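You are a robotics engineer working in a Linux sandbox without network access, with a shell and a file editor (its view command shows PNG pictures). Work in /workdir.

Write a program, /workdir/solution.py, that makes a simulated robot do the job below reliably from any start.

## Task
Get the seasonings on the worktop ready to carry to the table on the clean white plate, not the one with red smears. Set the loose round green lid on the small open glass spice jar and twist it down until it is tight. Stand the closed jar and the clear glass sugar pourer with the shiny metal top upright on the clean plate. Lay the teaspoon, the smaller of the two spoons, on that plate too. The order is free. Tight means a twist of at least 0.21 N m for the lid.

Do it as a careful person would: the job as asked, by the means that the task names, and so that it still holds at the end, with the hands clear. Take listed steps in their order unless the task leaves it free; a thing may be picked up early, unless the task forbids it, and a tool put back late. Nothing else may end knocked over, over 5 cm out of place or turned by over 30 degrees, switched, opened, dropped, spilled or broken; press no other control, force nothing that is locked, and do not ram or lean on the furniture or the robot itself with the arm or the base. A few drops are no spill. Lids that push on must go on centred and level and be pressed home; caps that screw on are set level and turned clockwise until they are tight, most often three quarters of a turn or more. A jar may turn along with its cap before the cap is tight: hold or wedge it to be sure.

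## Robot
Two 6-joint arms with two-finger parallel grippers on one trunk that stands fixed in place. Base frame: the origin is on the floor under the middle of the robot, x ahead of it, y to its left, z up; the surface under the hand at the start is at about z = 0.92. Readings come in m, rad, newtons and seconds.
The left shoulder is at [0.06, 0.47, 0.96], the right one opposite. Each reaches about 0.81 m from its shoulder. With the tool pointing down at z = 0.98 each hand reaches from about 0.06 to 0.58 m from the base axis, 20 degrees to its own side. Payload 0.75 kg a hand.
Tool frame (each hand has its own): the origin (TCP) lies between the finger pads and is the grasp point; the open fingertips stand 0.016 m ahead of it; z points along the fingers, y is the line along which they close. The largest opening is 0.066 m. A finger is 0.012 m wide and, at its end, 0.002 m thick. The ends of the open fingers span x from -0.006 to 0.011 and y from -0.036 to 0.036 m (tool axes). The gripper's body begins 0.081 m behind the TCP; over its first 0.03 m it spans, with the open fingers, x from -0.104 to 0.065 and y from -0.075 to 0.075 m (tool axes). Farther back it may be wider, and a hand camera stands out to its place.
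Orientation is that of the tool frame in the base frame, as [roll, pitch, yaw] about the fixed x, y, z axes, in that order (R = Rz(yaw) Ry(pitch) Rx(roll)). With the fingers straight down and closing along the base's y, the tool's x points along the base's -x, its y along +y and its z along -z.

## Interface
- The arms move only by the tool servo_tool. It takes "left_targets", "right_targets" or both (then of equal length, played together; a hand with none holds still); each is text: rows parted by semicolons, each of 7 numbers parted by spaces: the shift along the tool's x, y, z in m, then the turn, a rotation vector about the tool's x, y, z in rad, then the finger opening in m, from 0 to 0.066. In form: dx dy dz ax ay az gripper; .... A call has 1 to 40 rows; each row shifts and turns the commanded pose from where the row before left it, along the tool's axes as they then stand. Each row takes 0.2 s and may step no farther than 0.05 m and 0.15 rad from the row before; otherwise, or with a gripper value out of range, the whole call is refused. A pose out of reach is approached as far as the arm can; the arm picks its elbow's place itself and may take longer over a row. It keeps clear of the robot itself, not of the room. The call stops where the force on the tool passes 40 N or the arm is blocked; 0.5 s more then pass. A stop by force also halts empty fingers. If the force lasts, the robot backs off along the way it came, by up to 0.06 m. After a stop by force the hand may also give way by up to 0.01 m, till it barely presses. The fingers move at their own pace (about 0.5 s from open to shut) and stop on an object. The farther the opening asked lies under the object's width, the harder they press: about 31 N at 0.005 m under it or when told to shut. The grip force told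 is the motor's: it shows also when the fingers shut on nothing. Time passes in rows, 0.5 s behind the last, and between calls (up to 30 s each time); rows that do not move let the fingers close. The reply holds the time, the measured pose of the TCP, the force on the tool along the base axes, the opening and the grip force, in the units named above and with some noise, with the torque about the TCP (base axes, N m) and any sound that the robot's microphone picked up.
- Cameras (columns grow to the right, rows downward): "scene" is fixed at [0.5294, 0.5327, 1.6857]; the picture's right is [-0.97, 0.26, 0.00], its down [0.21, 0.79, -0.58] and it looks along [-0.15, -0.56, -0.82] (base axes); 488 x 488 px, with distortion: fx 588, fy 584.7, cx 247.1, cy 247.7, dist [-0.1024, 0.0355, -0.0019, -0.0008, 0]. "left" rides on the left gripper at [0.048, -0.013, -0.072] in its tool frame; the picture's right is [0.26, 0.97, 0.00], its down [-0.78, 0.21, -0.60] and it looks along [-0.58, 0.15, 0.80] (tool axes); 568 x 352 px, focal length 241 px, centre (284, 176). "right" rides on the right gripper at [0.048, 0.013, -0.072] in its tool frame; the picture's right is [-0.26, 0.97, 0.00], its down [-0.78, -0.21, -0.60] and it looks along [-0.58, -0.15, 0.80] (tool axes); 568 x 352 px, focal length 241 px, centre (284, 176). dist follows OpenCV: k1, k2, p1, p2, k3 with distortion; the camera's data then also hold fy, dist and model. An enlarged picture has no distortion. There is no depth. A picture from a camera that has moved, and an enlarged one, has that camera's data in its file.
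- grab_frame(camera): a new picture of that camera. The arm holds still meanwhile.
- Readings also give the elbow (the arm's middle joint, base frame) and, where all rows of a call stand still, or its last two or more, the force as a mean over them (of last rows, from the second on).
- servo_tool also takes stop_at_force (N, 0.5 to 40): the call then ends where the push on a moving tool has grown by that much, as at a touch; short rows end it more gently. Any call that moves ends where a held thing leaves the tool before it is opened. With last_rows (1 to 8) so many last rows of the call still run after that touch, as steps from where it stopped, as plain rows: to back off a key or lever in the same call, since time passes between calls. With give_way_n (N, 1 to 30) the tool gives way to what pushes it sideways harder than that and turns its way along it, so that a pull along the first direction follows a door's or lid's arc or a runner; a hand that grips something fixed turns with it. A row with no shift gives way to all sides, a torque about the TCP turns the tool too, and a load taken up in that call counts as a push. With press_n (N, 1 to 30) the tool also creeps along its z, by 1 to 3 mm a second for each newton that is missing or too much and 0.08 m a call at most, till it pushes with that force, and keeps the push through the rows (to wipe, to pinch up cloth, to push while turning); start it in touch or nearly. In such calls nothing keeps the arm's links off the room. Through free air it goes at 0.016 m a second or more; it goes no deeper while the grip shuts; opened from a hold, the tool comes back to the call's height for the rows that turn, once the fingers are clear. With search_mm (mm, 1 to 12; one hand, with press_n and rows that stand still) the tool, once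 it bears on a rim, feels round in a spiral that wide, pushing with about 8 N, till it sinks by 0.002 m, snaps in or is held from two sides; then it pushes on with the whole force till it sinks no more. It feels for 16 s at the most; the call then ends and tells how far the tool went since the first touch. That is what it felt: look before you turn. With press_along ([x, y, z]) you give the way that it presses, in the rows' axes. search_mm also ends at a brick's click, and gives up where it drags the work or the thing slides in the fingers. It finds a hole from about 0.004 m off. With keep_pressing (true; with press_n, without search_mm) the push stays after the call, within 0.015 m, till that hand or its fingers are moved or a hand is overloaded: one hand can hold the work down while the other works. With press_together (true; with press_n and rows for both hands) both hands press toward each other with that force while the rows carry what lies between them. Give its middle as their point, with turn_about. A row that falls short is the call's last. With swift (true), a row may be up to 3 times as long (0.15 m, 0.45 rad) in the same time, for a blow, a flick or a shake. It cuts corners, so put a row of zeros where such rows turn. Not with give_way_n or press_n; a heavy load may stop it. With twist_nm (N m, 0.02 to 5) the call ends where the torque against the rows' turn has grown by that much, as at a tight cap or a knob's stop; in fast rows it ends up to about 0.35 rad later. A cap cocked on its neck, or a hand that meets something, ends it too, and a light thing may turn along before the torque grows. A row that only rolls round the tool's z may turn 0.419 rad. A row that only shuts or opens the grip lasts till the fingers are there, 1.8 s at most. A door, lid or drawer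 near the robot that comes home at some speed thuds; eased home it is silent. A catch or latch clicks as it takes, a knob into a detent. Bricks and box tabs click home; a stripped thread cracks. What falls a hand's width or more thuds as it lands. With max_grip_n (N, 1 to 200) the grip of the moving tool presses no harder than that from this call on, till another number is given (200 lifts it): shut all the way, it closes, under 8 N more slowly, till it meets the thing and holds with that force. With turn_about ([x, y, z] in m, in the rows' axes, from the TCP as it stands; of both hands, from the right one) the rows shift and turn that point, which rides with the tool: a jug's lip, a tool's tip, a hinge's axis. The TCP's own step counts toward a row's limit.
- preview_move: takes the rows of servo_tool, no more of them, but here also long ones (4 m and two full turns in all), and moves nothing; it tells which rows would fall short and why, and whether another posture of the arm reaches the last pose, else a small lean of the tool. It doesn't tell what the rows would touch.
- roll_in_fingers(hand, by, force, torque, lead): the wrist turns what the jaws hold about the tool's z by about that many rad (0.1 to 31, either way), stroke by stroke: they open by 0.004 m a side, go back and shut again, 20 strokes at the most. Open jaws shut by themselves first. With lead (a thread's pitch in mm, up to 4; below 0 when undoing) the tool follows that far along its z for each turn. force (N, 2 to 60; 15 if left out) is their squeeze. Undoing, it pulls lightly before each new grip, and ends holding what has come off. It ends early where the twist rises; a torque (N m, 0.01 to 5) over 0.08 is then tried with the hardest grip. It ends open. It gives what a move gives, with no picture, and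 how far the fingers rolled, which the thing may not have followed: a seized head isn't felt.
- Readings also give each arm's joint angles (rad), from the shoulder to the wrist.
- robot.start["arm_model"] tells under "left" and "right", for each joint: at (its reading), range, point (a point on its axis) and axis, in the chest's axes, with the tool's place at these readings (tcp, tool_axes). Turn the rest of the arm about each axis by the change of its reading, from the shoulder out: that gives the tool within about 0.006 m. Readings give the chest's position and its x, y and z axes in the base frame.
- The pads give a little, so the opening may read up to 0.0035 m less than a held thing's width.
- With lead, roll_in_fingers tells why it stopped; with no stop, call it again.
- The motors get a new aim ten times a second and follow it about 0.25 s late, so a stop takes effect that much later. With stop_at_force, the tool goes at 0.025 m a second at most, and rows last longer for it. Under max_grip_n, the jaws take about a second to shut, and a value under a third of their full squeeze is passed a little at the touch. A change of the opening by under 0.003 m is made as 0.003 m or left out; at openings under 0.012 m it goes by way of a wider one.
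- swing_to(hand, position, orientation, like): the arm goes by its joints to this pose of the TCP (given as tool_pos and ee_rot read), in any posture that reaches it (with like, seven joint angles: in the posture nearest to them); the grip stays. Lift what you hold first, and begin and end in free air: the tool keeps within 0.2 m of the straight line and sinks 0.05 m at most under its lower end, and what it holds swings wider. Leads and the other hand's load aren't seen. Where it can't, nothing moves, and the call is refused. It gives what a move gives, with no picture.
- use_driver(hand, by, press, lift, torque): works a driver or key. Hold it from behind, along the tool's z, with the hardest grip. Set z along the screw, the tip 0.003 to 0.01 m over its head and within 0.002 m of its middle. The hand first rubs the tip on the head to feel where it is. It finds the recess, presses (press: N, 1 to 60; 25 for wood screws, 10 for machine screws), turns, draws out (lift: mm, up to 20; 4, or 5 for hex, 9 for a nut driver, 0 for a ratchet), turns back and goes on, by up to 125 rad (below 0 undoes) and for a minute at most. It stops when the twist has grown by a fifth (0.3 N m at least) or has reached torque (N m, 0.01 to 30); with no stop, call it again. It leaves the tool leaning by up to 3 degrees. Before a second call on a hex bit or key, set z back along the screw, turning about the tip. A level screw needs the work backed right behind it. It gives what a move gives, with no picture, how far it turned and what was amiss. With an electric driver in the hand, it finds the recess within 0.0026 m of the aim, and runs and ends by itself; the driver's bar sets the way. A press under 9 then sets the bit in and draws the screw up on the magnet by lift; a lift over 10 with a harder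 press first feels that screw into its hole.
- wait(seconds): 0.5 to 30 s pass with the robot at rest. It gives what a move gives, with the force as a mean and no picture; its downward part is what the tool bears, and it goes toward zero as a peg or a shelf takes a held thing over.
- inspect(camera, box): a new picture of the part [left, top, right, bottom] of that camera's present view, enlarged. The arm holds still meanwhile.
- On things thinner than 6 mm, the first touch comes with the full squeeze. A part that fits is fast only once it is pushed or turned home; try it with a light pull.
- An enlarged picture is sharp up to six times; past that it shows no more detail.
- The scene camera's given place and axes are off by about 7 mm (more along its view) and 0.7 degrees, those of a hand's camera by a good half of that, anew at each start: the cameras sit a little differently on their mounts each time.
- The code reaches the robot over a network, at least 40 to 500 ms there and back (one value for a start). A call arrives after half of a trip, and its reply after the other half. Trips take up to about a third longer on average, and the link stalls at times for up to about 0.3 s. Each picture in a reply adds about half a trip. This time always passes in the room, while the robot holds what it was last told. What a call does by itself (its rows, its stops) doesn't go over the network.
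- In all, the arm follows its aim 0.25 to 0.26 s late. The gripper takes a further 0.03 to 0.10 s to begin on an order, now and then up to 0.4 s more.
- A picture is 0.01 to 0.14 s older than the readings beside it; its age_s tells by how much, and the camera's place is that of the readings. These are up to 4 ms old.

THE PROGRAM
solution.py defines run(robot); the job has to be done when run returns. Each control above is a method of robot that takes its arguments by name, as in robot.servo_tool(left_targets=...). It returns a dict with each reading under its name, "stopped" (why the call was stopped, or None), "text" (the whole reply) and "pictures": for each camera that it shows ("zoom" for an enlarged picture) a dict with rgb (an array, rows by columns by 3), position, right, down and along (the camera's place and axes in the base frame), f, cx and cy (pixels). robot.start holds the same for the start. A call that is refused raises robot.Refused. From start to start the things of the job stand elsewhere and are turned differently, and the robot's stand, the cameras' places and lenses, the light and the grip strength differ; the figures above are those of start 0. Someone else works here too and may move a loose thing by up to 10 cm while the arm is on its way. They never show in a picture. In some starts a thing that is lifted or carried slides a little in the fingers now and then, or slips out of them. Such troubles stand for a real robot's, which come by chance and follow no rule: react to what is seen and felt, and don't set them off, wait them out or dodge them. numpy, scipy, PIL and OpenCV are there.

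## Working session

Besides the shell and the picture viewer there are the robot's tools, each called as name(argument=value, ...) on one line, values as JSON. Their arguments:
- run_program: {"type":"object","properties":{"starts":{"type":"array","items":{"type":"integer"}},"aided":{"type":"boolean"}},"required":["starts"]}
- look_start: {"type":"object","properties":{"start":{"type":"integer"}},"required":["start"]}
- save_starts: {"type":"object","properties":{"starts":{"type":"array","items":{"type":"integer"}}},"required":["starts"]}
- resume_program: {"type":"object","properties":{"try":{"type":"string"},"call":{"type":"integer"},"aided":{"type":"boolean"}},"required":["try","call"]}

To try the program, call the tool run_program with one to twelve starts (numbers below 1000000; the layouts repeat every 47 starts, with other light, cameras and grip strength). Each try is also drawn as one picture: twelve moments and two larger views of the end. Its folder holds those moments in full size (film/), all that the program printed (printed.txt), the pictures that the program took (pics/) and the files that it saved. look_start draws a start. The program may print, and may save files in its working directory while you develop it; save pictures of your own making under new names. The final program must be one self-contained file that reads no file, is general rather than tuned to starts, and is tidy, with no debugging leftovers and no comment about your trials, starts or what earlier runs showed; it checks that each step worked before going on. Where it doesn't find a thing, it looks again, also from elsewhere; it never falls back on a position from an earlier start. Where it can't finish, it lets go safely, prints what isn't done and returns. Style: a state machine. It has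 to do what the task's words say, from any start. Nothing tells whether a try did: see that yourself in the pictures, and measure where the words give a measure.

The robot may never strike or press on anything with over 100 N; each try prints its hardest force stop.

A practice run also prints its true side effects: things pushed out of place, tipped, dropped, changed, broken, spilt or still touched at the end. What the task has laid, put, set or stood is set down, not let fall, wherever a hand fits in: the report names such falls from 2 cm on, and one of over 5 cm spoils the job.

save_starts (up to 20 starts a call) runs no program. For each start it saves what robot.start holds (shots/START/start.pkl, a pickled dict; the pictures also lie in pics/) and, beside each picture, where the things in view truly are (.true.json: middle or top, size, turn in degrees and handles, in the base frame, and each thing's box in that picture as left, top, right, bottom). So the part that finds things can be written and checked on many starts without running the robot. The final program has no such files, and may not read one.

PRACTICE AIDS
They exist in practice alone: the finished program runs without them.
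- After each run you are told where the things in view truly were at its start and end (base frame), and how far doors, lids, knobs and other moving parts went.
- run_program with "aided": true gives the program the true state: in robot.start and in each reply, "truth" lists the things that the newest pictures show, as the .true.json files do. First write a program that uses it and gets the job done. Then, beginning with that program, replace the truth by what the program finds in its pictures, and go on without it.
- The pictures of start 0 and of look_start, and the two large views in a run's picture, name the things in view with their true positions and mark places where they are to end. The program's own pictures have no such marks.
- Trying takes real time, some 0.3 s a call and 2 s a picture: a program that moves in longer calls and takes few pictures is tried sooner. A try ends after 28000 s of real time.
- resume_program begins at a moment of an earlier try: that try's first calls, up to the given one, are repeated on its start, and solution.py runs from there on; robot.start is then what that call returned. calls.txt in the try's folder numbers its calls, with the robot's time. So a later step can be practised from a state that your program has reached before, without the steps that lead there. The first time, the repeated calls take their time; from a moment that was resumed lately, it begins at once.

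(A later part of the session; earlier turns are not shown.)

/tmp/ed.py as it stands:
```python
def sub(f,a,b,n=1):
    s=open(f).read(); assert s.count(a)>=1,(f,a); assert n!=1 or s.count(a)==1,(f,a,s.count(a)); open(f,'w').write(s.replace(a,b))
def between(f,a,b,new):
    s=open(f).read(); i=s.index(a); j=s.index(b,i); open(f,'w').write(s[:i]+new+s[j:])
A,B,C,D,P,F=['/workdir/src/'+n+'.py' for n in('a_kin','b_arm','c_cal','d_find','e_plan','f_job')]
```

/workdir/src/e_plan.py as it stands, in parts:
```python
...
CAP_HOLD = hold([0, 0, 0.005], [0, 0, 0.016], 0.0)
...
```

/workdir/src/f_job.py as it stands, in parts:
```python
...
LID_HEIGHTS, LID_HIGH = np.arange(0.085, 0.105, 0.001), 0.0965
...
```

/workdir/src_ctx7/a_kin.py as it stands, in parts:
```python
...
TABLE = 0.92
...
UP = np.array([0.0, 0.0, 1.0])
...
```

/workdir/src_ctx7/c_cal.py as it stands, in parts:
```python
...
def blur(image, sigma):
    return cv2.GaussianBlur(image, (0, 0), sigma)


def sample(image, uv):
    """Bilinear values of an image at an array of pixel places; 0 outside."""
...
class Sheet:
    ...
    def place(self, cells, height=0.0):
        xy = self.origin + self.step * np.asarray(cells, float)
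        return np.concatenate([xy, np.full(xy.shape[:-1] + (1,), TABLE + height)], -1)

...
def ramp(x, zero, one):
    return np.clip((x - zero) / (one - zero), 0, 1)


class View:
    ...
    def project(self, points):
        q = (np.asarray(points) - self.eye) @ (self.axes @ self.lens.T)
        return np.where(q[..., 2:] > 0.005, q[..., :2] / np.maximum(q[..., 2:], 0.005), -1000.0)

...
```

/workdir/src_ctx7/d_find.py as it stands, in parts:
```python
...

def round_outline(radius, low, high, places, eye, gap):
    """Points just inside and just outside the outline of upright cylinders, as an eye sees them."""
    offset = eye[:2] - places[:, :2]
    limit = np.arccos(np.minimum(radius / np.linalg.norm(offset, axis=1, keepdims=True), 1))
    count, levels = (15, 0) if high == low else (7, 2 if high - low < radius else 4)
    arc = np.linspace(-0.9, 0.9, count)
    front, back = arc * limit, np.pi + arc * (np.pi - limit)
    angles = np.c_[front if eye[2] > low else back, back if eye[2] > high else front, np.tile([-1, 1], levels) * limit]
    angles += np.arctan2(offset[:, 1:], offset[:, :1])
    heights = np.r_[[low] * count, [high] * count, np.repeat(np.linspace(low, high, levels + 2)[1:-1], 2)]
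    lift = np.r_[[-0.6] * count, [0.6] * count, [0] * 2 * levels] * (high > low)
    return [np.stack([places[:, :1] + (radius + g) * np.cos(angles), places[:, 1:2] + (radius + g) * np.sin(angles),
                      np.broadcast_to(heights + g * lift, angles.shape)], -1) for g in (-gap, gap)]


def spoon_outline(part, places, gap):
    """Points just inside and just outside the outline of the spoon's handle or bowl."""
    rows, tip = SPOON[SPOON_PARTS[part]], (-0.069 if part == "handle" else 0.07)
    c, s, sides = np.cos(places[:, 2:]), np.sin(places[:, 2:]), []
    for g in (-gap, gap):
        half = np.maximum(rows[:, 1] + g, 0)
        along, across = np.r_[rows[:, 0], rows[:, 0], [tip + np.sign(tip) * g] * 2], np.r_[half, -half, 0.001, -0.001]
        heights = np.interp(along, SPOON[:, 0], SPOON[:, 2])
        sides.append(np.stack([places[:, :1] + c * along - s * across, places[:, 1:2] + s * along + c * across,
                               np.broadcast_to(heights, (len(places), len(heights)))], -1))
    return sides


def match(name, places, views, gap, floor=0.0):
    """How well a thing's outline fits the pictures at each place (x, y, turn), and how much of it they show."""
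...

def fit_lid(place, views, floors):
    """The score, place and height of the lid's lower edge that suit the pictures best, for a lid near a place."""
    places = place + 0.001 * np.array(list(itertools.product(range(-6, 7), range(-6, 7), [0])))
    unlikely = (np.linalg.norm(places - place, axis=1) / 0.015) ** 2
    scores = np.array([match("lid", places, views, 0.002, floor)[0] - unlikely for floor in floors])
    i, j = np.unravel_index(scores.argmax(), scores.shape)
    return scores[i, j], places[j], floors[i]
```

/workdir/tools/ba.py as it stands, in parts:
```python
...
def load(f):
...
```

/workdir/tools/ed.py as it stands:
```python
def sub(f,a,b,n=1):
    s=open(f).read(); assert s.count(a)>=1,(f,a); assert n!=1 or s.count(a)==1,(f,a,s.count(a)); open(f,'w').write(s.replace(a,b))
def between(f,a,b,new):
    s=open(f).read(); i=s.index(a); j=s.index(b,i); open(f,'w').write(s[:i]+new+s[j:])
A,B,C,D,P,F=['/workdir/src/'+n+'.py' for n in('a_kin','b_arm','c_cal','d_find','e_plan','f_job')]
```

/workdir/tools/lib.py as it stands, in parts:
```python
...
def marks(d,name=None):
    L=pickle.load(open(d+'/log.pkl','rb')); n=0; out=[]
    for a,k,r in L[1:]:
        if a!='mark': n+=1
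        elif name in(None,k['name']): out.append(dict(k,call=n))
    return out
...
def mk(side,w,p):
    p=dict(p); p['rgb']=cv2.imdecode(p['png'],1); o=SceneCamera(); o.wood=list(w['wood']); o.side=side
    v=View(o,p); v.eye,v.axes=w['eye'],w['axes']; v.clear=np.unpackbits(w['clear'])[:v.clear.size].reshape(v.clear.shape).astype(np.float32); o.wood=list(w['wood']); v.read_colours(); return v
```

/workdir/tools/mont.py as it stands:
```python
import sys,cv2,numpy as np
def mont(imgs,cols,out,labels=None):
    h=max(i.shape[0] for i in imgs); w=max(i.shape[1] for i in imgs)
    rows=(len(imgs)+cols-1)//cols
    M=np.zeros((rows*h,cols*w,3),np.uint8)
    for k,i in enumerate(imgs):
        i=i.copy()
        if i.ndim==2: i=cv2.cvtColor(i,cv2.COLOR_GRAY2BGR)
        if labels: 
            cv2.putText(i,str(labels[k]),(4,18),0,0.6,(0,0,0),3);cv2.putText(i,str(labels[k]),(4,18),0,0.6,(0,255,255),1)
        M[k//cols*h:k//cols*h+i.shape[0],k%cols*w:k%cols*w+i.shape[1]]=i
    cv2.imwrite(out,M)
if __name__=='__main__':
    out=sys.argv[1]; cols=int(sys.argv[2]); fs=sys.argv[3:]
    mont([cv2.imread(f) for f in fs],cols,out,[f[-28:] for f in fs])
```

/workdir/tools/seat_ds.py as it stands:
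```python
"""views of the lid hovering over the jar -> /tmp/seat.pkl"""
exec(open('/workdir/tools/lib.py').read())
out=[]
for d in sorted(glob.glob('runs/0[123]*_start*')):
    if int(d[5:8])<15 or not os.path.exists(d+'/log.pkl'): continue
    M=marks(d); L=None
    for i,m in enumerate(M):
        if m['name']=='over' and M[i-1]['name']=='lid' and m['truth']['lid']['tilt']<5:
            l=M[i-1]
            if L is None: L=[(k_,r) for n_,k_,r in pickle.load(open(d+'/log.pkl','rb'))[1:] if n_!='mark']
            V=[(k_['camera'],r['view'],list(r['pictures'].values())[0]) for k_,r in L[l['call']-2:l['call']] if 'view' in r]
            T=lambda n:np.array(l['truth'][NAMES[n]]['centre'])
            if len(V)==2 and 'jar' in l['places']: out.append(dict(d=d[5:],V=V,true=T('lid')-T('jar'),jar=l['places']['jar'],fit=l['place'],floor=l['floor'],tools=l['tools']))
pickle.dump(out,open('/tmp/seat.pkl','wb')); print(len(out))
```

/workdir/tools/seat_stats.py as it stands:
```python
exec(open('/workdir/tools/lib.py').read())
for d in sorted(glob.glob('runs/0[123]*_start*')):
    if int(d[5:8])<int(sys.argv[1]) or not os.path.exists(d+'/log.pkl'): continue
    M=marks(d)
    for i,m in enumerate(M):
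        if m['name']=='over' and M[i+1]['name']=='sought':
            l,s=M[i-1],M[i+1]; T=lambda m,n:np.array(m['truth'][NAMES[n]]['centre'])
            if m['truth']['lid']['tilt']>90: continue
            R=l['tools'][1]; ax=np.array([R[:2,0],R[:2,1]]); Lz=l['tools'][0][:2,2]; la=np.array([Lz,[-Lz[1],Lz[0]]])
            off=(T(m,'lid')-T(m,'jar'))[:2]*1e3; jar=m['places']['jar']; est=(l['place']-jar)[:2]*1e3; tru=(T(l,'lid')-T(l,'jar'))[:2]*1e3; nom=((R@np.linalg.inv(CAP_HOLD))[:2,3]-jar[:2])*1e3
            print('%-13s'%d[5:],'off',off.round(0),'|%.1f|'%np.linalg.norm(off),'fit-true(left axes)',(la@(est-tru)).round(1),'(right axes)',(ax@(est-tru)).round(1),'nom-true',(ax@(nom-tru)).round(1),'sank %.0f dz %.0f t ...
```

View /tmp/a.png

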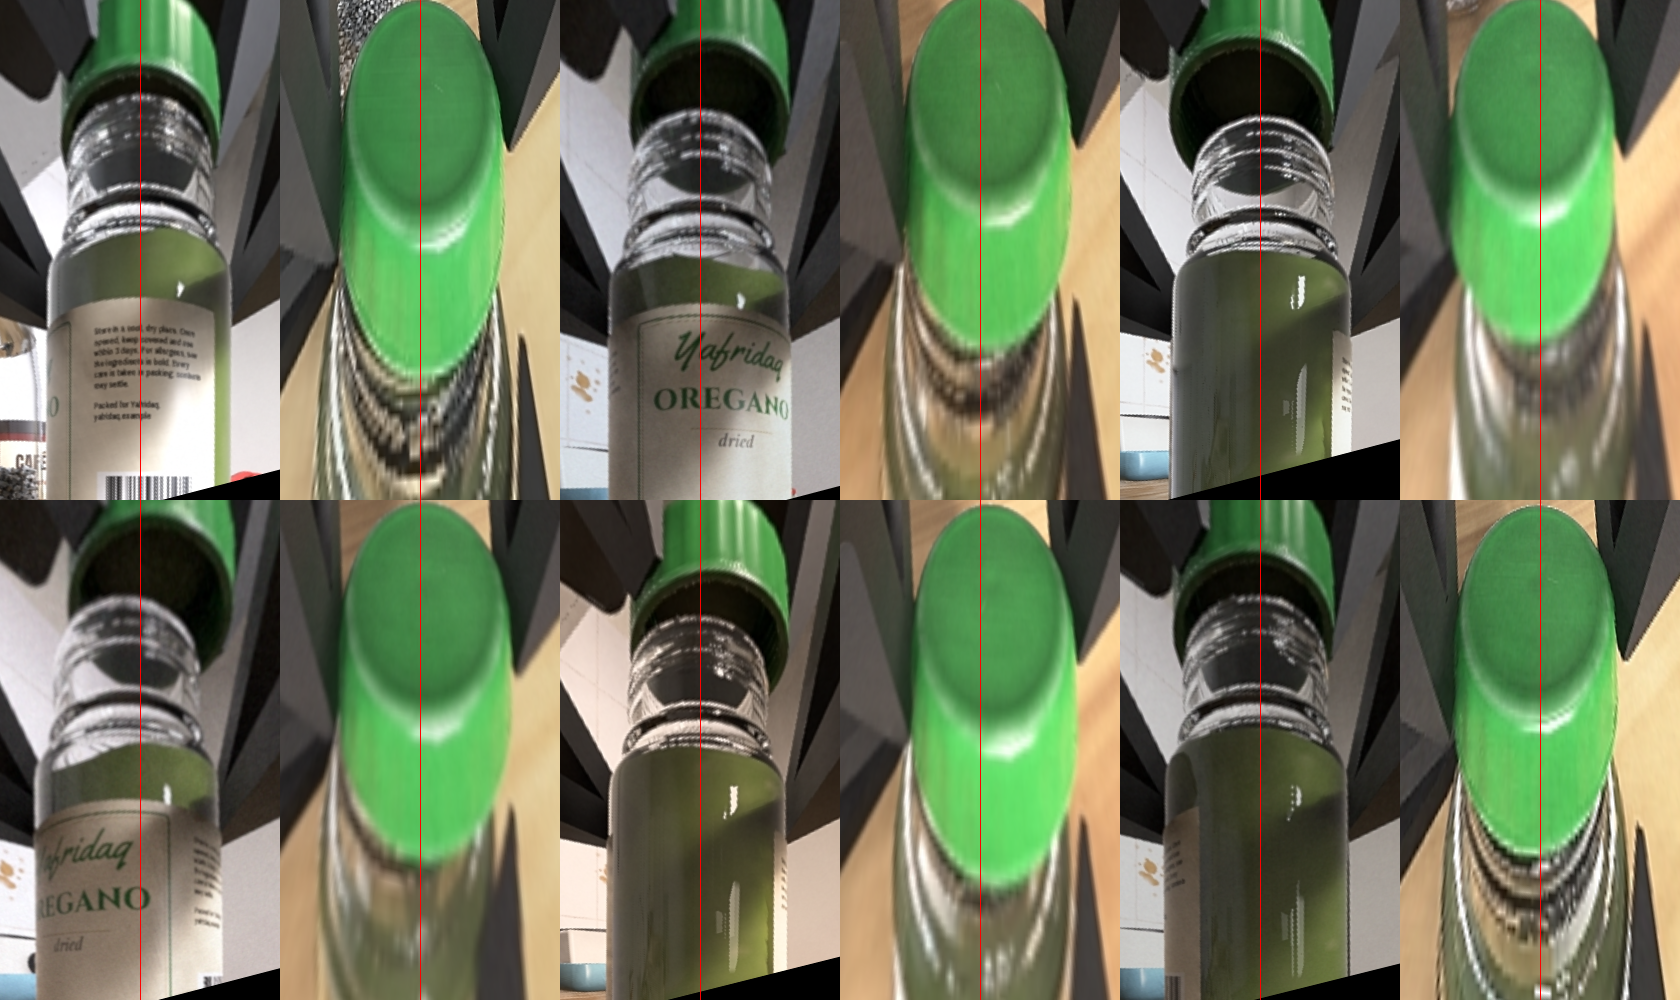

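```bash
cd /workdir && cat > /tmp/t.py <<'EOF'
exec(open('/workdir/tools/lib.py').read())
D=pickle.load(open('/tmp/seat.pkl','rb'))
ST=.00025
def axis(v,img,c,zs,half=.026,masked=False):
    n=(c-v.eye)*[1,1,0]; n/=np.linalg.norm(n); a=np.cross(n,UP); s=ST*np.arange(-140,141)
    uv=v.project(np.r_[c[:2],TABLE]+s[None,:,None]*a+zs[:,None,None]*UP); im=sample(img,uv); cl=sample(v.clear,uv) if masked else np.ones_like(im)
    h=int(half/ST); sc=[]
    for k in range(-28,29):
        w=im[:,140+k-h:141+k+h]; m=cl[:,140+k-h:141+k+h]; m=m*m[:,::-1]; w=w-(w*m).sum(1,keepdims=True)/(m.sum(1,keepdims=True)+1e-3)
        sc.append((m*w*w[:,::-1]).sum()/((m*w*w).sum()+1e-6))
    return a,(np.argmax(sc)-28)*ST,max(sc)
R=collections.defaultdict(list)
for e in D:
    l,r=[mk(*x) for x in e['V']]; c=e['jar']; row={}
    for tag,v in(('L',l),('R',r)):
        red,light,blue=np.moveaxis(np.log(blur(v.rgb.astype(np.float32),.8)+4),2,0)
        grad=np.hypot(cv2.Sobel(light,5,1,0),cv2.Sobel(light,5,0,1)); grad=blur(np.minimum(grad,1.5),.7)
        g=light-.67*red-.33*blue-v.owner.wood[1]; green=ramp(g,.15,.35)
        zs=np.arange(.084,.112,.0005) if tag=='L' else np.arange(.02,.075,.0005)
        a,o,s=axis(v,grad,c,zs,.021 if tag=='L' else .028); row['neck'+tag]=o*1e3; row['ns'+tag]=s
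        a,o,s=axis(v,green,c,np.arange(.1,.14,.0005) if tag=='L' else np.arange(.07,.145,.0005),masked=tag=='L'); row['lid'+tag]=o*1e3; row['ls'+tag]=s
        row['true'+tag]=a@e['true']*1e3; row['fit'+tag]=a@(e['fit']-c)*1e3; row['nom'+tag]=a@((e['tools'][1]@np.linalg.inv(CAP_HOLD))[:3,3]-c)*1e3; row['a'+tag]=a
    for k,x in row.items(): R[k].append(x)
R={k:np.array(x) for k,x in R.items()}
for t in'LR':
    print(t,'neck',R['neck'+t].mean().round(2),R['neck'+t].std().round(2),'scores',np.percentile(R['ns'+t],[0,10,50]),np.percentile(R['ls'+t],[0,10,50]))
    for nm,x in(('fit',R['fit'+t]),('nom',R['nom'+t]),('sym',R['lid'+t]),('fit-neck',R['fit'+t]-R['neck'+t]),('nom-neck',R['nom'+t]-R['neck'+t]),('sym-neck',R['lid'+t]-R['neck'+t])):
        er=x-R['true'+t]; print('   %-9s mean %.2f sd %.2f'%(nm,er.mean(),er.std()),np.percentile(er,[0,5,50,95,100]).round(1))
print('angle',np.degrees(np.arccos(abs((R['aL']*R['aR']).sum(1)))).mean())
EOF
python3 /tmp/t.py
```

```text
L neck -0.49 1.34 scores [0.29 0.43 0.63] [-0.1  -0.03  0.47]
   fit       mean -0.14 sd 1.74 [-7.3 -3.   0.1  1.9  3.4]
   nom       mean -0.66 sd 1.86 [-7.7 -3.7 -0.3  1.7  2.3]
   sym       mean 0.92 sd 5.14 [-8.3 -7.   0.6  8.5  9.4]
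   fit-neck  mean 0.36 sd 1.39 [-6.3 -1.5  0.6  1.7  2.8]
   nom-neck  mean -0.17 sd 1.48 [-7.2 -2.2  0.   1.6  2.3]
   sym-neck  mean 1.41 sd 5.01 [-6.8 -6.3  0.5  9.   9.4]
R neck 0.79 2.3 scores [-0.03  0.15  0.35] [0.66 0.7  0.79]
   fit       mean 0.84 sd 2.99 [-4.1 -2.   0.3  8.5  9.8]
   nom       mean 0.67 sd 2.96 [-4.3 -2.3  0.   8.3  9.4]
   sym       mean 0.70 sd 2.96 [-3.1 -1.9 -0.2  8.3  9.2]
   fit-neck  mean 0.05 sd 2.18 [-3.5 -3.  -0.2  3.5  8.3]
   nom-neck  mean -0.12 sd 2.17 [-3.6 -3.1 -0.4  3.4  8.3]
   sym-neck  mean -0.09 sd 2.14 [-3.6 -3.  -0.3  3.6  8.4]
angle 33.13383446881586
```

```bash
cd /workdir && cat > /tmp/t.py <<'EOF'
exec(open('/workdir/tools/lib.py').read())
import inspect
D=[e for e in pickle.load(open('/tmp/seat.pkl','rb')) if int(e['d'][:3])>=19]; print(len(D))
ST=.00025
def axis(v,img,c,zs,half=.026,masked=False,span=16):
    n=(c-v.eye)*[1,1,0]; n/=np.linalg.norm(n); a=np.cross(n,UP); s=ST*np.arange(-140,141)
    uv=v.project(np.r_[c[:2],TABLE]+s[None,:,None]*a+zs[:,None,None]*UP); im=sample(img,uv); cl=sample(v.clear,uv) if masked else np.ones_like(im)
    h=int(half/ST); sc=[]
    for k in range(-span,span+1):
        w=im[:,140+k-h:141+k+h]; m=cl[:,140+k-h:141+k+h]; m=m*m[:,::-1]; w=w-(w*m).sum(1,keepdims=True)/(m.sum(1,keepdims=True)+1e-3)
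        sc.append((m*w*w[:,::-1]).sum()/((m*w*w).sum()+1e-6))
    return a,(np.argmax(sc)-span)*ST,max(sc)
old=round_outline
src=open('/workdir/src/d_find.py').read(); i=src.index('def round_outline'); exec(src[i:src.index('def spoon_outline')].replace('front if eye[2] > low else back','front')); new=round_outline
R=collections.defaultdict(list)
def fit(place,views,floors,gap=.002,prior=.03):
    places=place+.0005*np.array(list(itertools.product(range(-10,11),range(-10,11),[0]))); un=(np.linalg.norm(places-place,axis=1)/prior)**2
    sc=np.array([match('lid',places,views,gap,f)[0]-un for f in floors]); w=np.exp((sc-sc.max())/.02); w/=w.sum()
    return w.sum(0)@places,w.sum(1)@floors,sc.max()
for e in D:
    l,r=[mk(*x) for x in e['V']]; c=e['jar']; row={}; F=e['tools'][1]@np.linalg.inv(CAP_HOLD); nom=F[:3,3]*[1,1,0]; fl=F[2,3]-TABLE+np.arange(-.006,.004,.001)
    P={'nom':nom,'fit':e['fit']}
    round_outline=old; P['old'],f0,s0=fit(nom,[l,r],fl)
    round_outline=new; P['new'],f1,s1=fit(nom,[l,r],fl); P['new1.5'],_,_=fit(nom,[l,r],fl,.0015); P['newL'],_,_=fit(nom,[l],fl)
    row['fl']=[f0,f1,s0,s1]; A=[];O=[]
    for tag,v in(('L',l),('R',r)):
        light=np.log(blur(v.rgb[...,1].astype(np.float32),.8)+4); grad=blur(np.minimum(np.hypot(cv2.Sobel(light,5,1,0),cv2.Sobel(light,5,0,1)),1.5),.7)
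        a,o,s=axis(v,grad,c,np.arange(.084,.112,.0005) if tag=='L' else np.arange(.02,.075,.0005),.021 if tag=='L' else .028); row['neck'+tag]=o*1e3; row['a'+tag]=a
        for k,p in P.items(): row[k+tag]=a@(p-c-e['true'])*1e3
    for k,p in P.items(): row[k+'X']=e['tools'][1][:3,0]@(p-c-e['true']*[1,1,0])*1e3
    for k,x in row.items(): R[k].append(x)
R={k:np.array(x) for k,x in R.items()}
for t in'LRX':
    for k in P:
        er=R[k+t]; print(t,'%-7s mean %5.2f sd %.2f max %.1f'%(k,er.mean(),er.std(),abs(er).max()),end='')
        if t!='X': er=er-R['neck'+t]; print('   -neck: mean %5.2f sd %.2f max %.1f'%(er.mean(),er.std(),abs(er).max()),end='')
        print()
print(R['fl'].mean(0)*[1e3,1e3,1,1],R['neckL'].mean(),R['neckL'].std(),R['neckR'].mean(),R['neckR'].std())
EOF
python3 /tmp/t.py
```

```text
33
L nom     mean -0.21 sd 1.20 max 3.3   -neck: mean  0.24 sd 0.88 max 2.3
L fit     mean  0.18 sd 1.03 max 2.7   -neck: mean  0.63 sd 0.80 max 2.8
L old     mean -0.07 sd 1.03 max 2.3   -neck: mean  0.38 sd 0.72 max 1.9
L new     mean -0.05 sd 1.03 max 2.5   -neck: mean  0.40 sd 0.66 max 1.5
L new1.5  mean -0.32 sd 1.03 max 2.5   -neck: mean  0.13 sd 0.67 max 1.4
L newL    mean  0.19 sd 1.77 max 4.5   -neck: mean  0.64 sd 1.75 max 6.5
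R nom     mean -0.32 sd 1.09 max 2.8   -neck: mean -0.65 sd 1.53 max 3.6
R fit     mean -0.10 sd 1.03 max 2.3   -neck: mean -0.43 sd 1.44 max 3.5
R old     mean -0.28 sd 1.12 max 2.4   -neck: mean -0.61 sd 1.46 max 3.8
R new     mean -0.39 sd 1.06 max 2.5   -neck: mean -0.72 sd 1.47 max 4.0
R new1.5  mean -0.23 sd 1.08 max 2.3   -neck: mean -0.56 sd 1.51 max 3.9
R newL    mean  0.50 sd 1.68 max 4.6   -neck: mean  0.17 sd 2.17 max 6.3
X nom     mean  0.07 sd 1.13 max 2.8
X fit     mean  0.55 sd 1.06 max 3.2
X old     mean  0.31 sd 0.93 max 2.4
X new     mean  0.54 sd 1.17 max 2.9
X new1.5  mean -0.31 sd 1.01 max 2.9
X newL    mean -0.44 sd 1.88 max 4.6
[109.12 109.63   0.71   0.93] -0.44696969696969696 1.1074088917952487 0.3333333333333333 1.3975989511597482
```

```bash
cd /workdir && cat > /tmp/e.py <<'EOF'
exec(open('/workdir/tools/ed.py').read())
sub(D,"np.c_[front if eye[2] > low else back, back if eye[2] > high else front,","np.c_[front, back if eye[2] > high else front,")
s=open(D).read(); i=s.index("def fit_lid(")
open(D,'w').write(s[:i]+'''def fit_lid(place, views, floors):
    """The score, place and height of the lid's lower edge that suit the pictures best, for a lid near a place."""
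    places = place + 0.001 * np.array(list(itertools.product(range(-7, 8), range(-7, 8), [0])))
    unlikely = (np.linalg.norm(places - place, axis=1) / 0.025) ** 2
    scores = np.array([match("lid", places, views, 0.0017, floor)[0] - unlikely for floor in floors])
    weights = np.exp((scores - scores.max()) / 0.02)
    weights /= weights.sum()
    return scores.max(), weights.sum(0) @ places, weights.sum(1) @ floors


def find_neck(place, view):
    """The place of the jar's neck, corrected across a level view: the rings of its thread mirror about its axis."""
    across = np.cross(place - view.eye, UP)
    across *= 0.00025 / np.linalg.norm(across)
    light = np.log(blur(view.rgb[..., 1].astype(np.float32), 0.8) + 4)
    edges = blur(np.minimum(np.hypot(*np.gradient(light)), 0.19), 0.7)
    points = place + np.arange(-96, 97)[:, None] * across + (TABLE + np.arange(0.084, 0.112, 0.0005))[:, None, None] * UP
    windows = np.lib.stride_tricks.sliding_window_view(sample(edges, view.project(points)), 169, axis=1)
    windows = windows - windows.mean(2, keepdims=True)
    return place + (((windows * windows[..., ::-1]).sum((0, 2)) / (windows ** 2).sum((0, 2))).argmax() - 12) * across


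''')
EOF
python3 /tmp/e.py; cat > /tmp/t.py <<'EOF'
exec(open('/workdir/tools/lib.py').read())
D=[e for e in pickle.load(open('/tmp/seat.pkl','rb')) if int(e['d'][:3])>=19]; R=collections.defaultdict(list)
for e in D:
    l,r=[mk(*x) for x in e['V']]; c=e['jar']; F=e['tools'][1]@np.linalg.inv(CAP_HOLD); nom=F[:3,3]*[1,1,0]; fl=F[2,3]-TABLE+np.arange(-.006,.004,.001)
    s,p,f=fit_lid(nom,[l,r],fl); n=find_neck(c,l); A=e['tools'][1][:3,:2].T; t=e['true']*[1,1,0]
    R['old'].append(A@(e['fit']-c-t)); R['new'].append(A@(p-c-t)); R['new+neck'].append(A@(p-n-t)); R['nom+neck'].append(A@(nom-n-t)); R['half+neck'].append(A@((nom+p)/2-n-t))
for k,x in R.items(): x=np.array(x)*1e3; print('%-10s'%k,'mean',x.mean(0),'sd',x.std(0),'max',abs(x).max(0))
# lid on the jar, before each stroke
G=[]
for d in sorted(glob.glob('runs/02[47]_start*')):
    M=marks(d); L=[(k_,r) for n_,k_,r in pickle.load(open(d+'/log.pkl','rb'))[1:] if n_!='mark']
    for i,m in enumerate(M):
        if m['name']=='lid' and M[i+1]['name']=='stroke':
            V=[mk(k_['camera'],r['view'],list(r['pictures'].values())[0]) for k_,r in L[m['call']-2:m['call']]]; jar=m['places']['jar']
            s,p,f=fit_lid(jar,V,LID_HEIGHTS); G.append([m['score'],s,1e3*(m['floor']+.929-m['truth']['lid']['centre'][2]),1e3*(f+.929-m['truth']['lid']['centre'][2]),*(1e3*(m['place']-jar)[:2]),*(1e3*(p-find_neck(jar,V[0]))[:2])])
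G=np.array(G); print('score old,new; floor err old,new; shift old; shift new vs neck'); print(G.mean(0),G.std(0),G.min(0),G.max(0),sep='\n')
EOF
python3 /tmp/t.py
```

```text
old        mean [0.55 0.25] sd [1.06 1.04] max [3.24 2.36]
new        mean [0.01 0.32] sd [1.   1.09] max [2.77 2.28]
new+neck   mean [0.29 0.03] sd [0.75 0.99] max [1.92 2.11]
nom+neck   mean [0.36 0.05] sd [0.89 0.94] max [2.08 2.02]
half+neck  mean [0.33 0.04] sd [0.71 0.95] max [2.   1.95]
score old,new; floor err old,new; shift old; shift new vs neck
[ 0.66  0.68 -0.89 -0.7  -0.21 -0.26 -0.34  0.  ]
[0.04 0.04 1.77 1.21 1.2  1.09 0.72 1.01]
[ 0.54  0.56 -4.   -2.94 -2.   -3.   -1.69 -1.71]
[0.7  0.78 4.   2.32 2.   1.   0.75 2.14]
```

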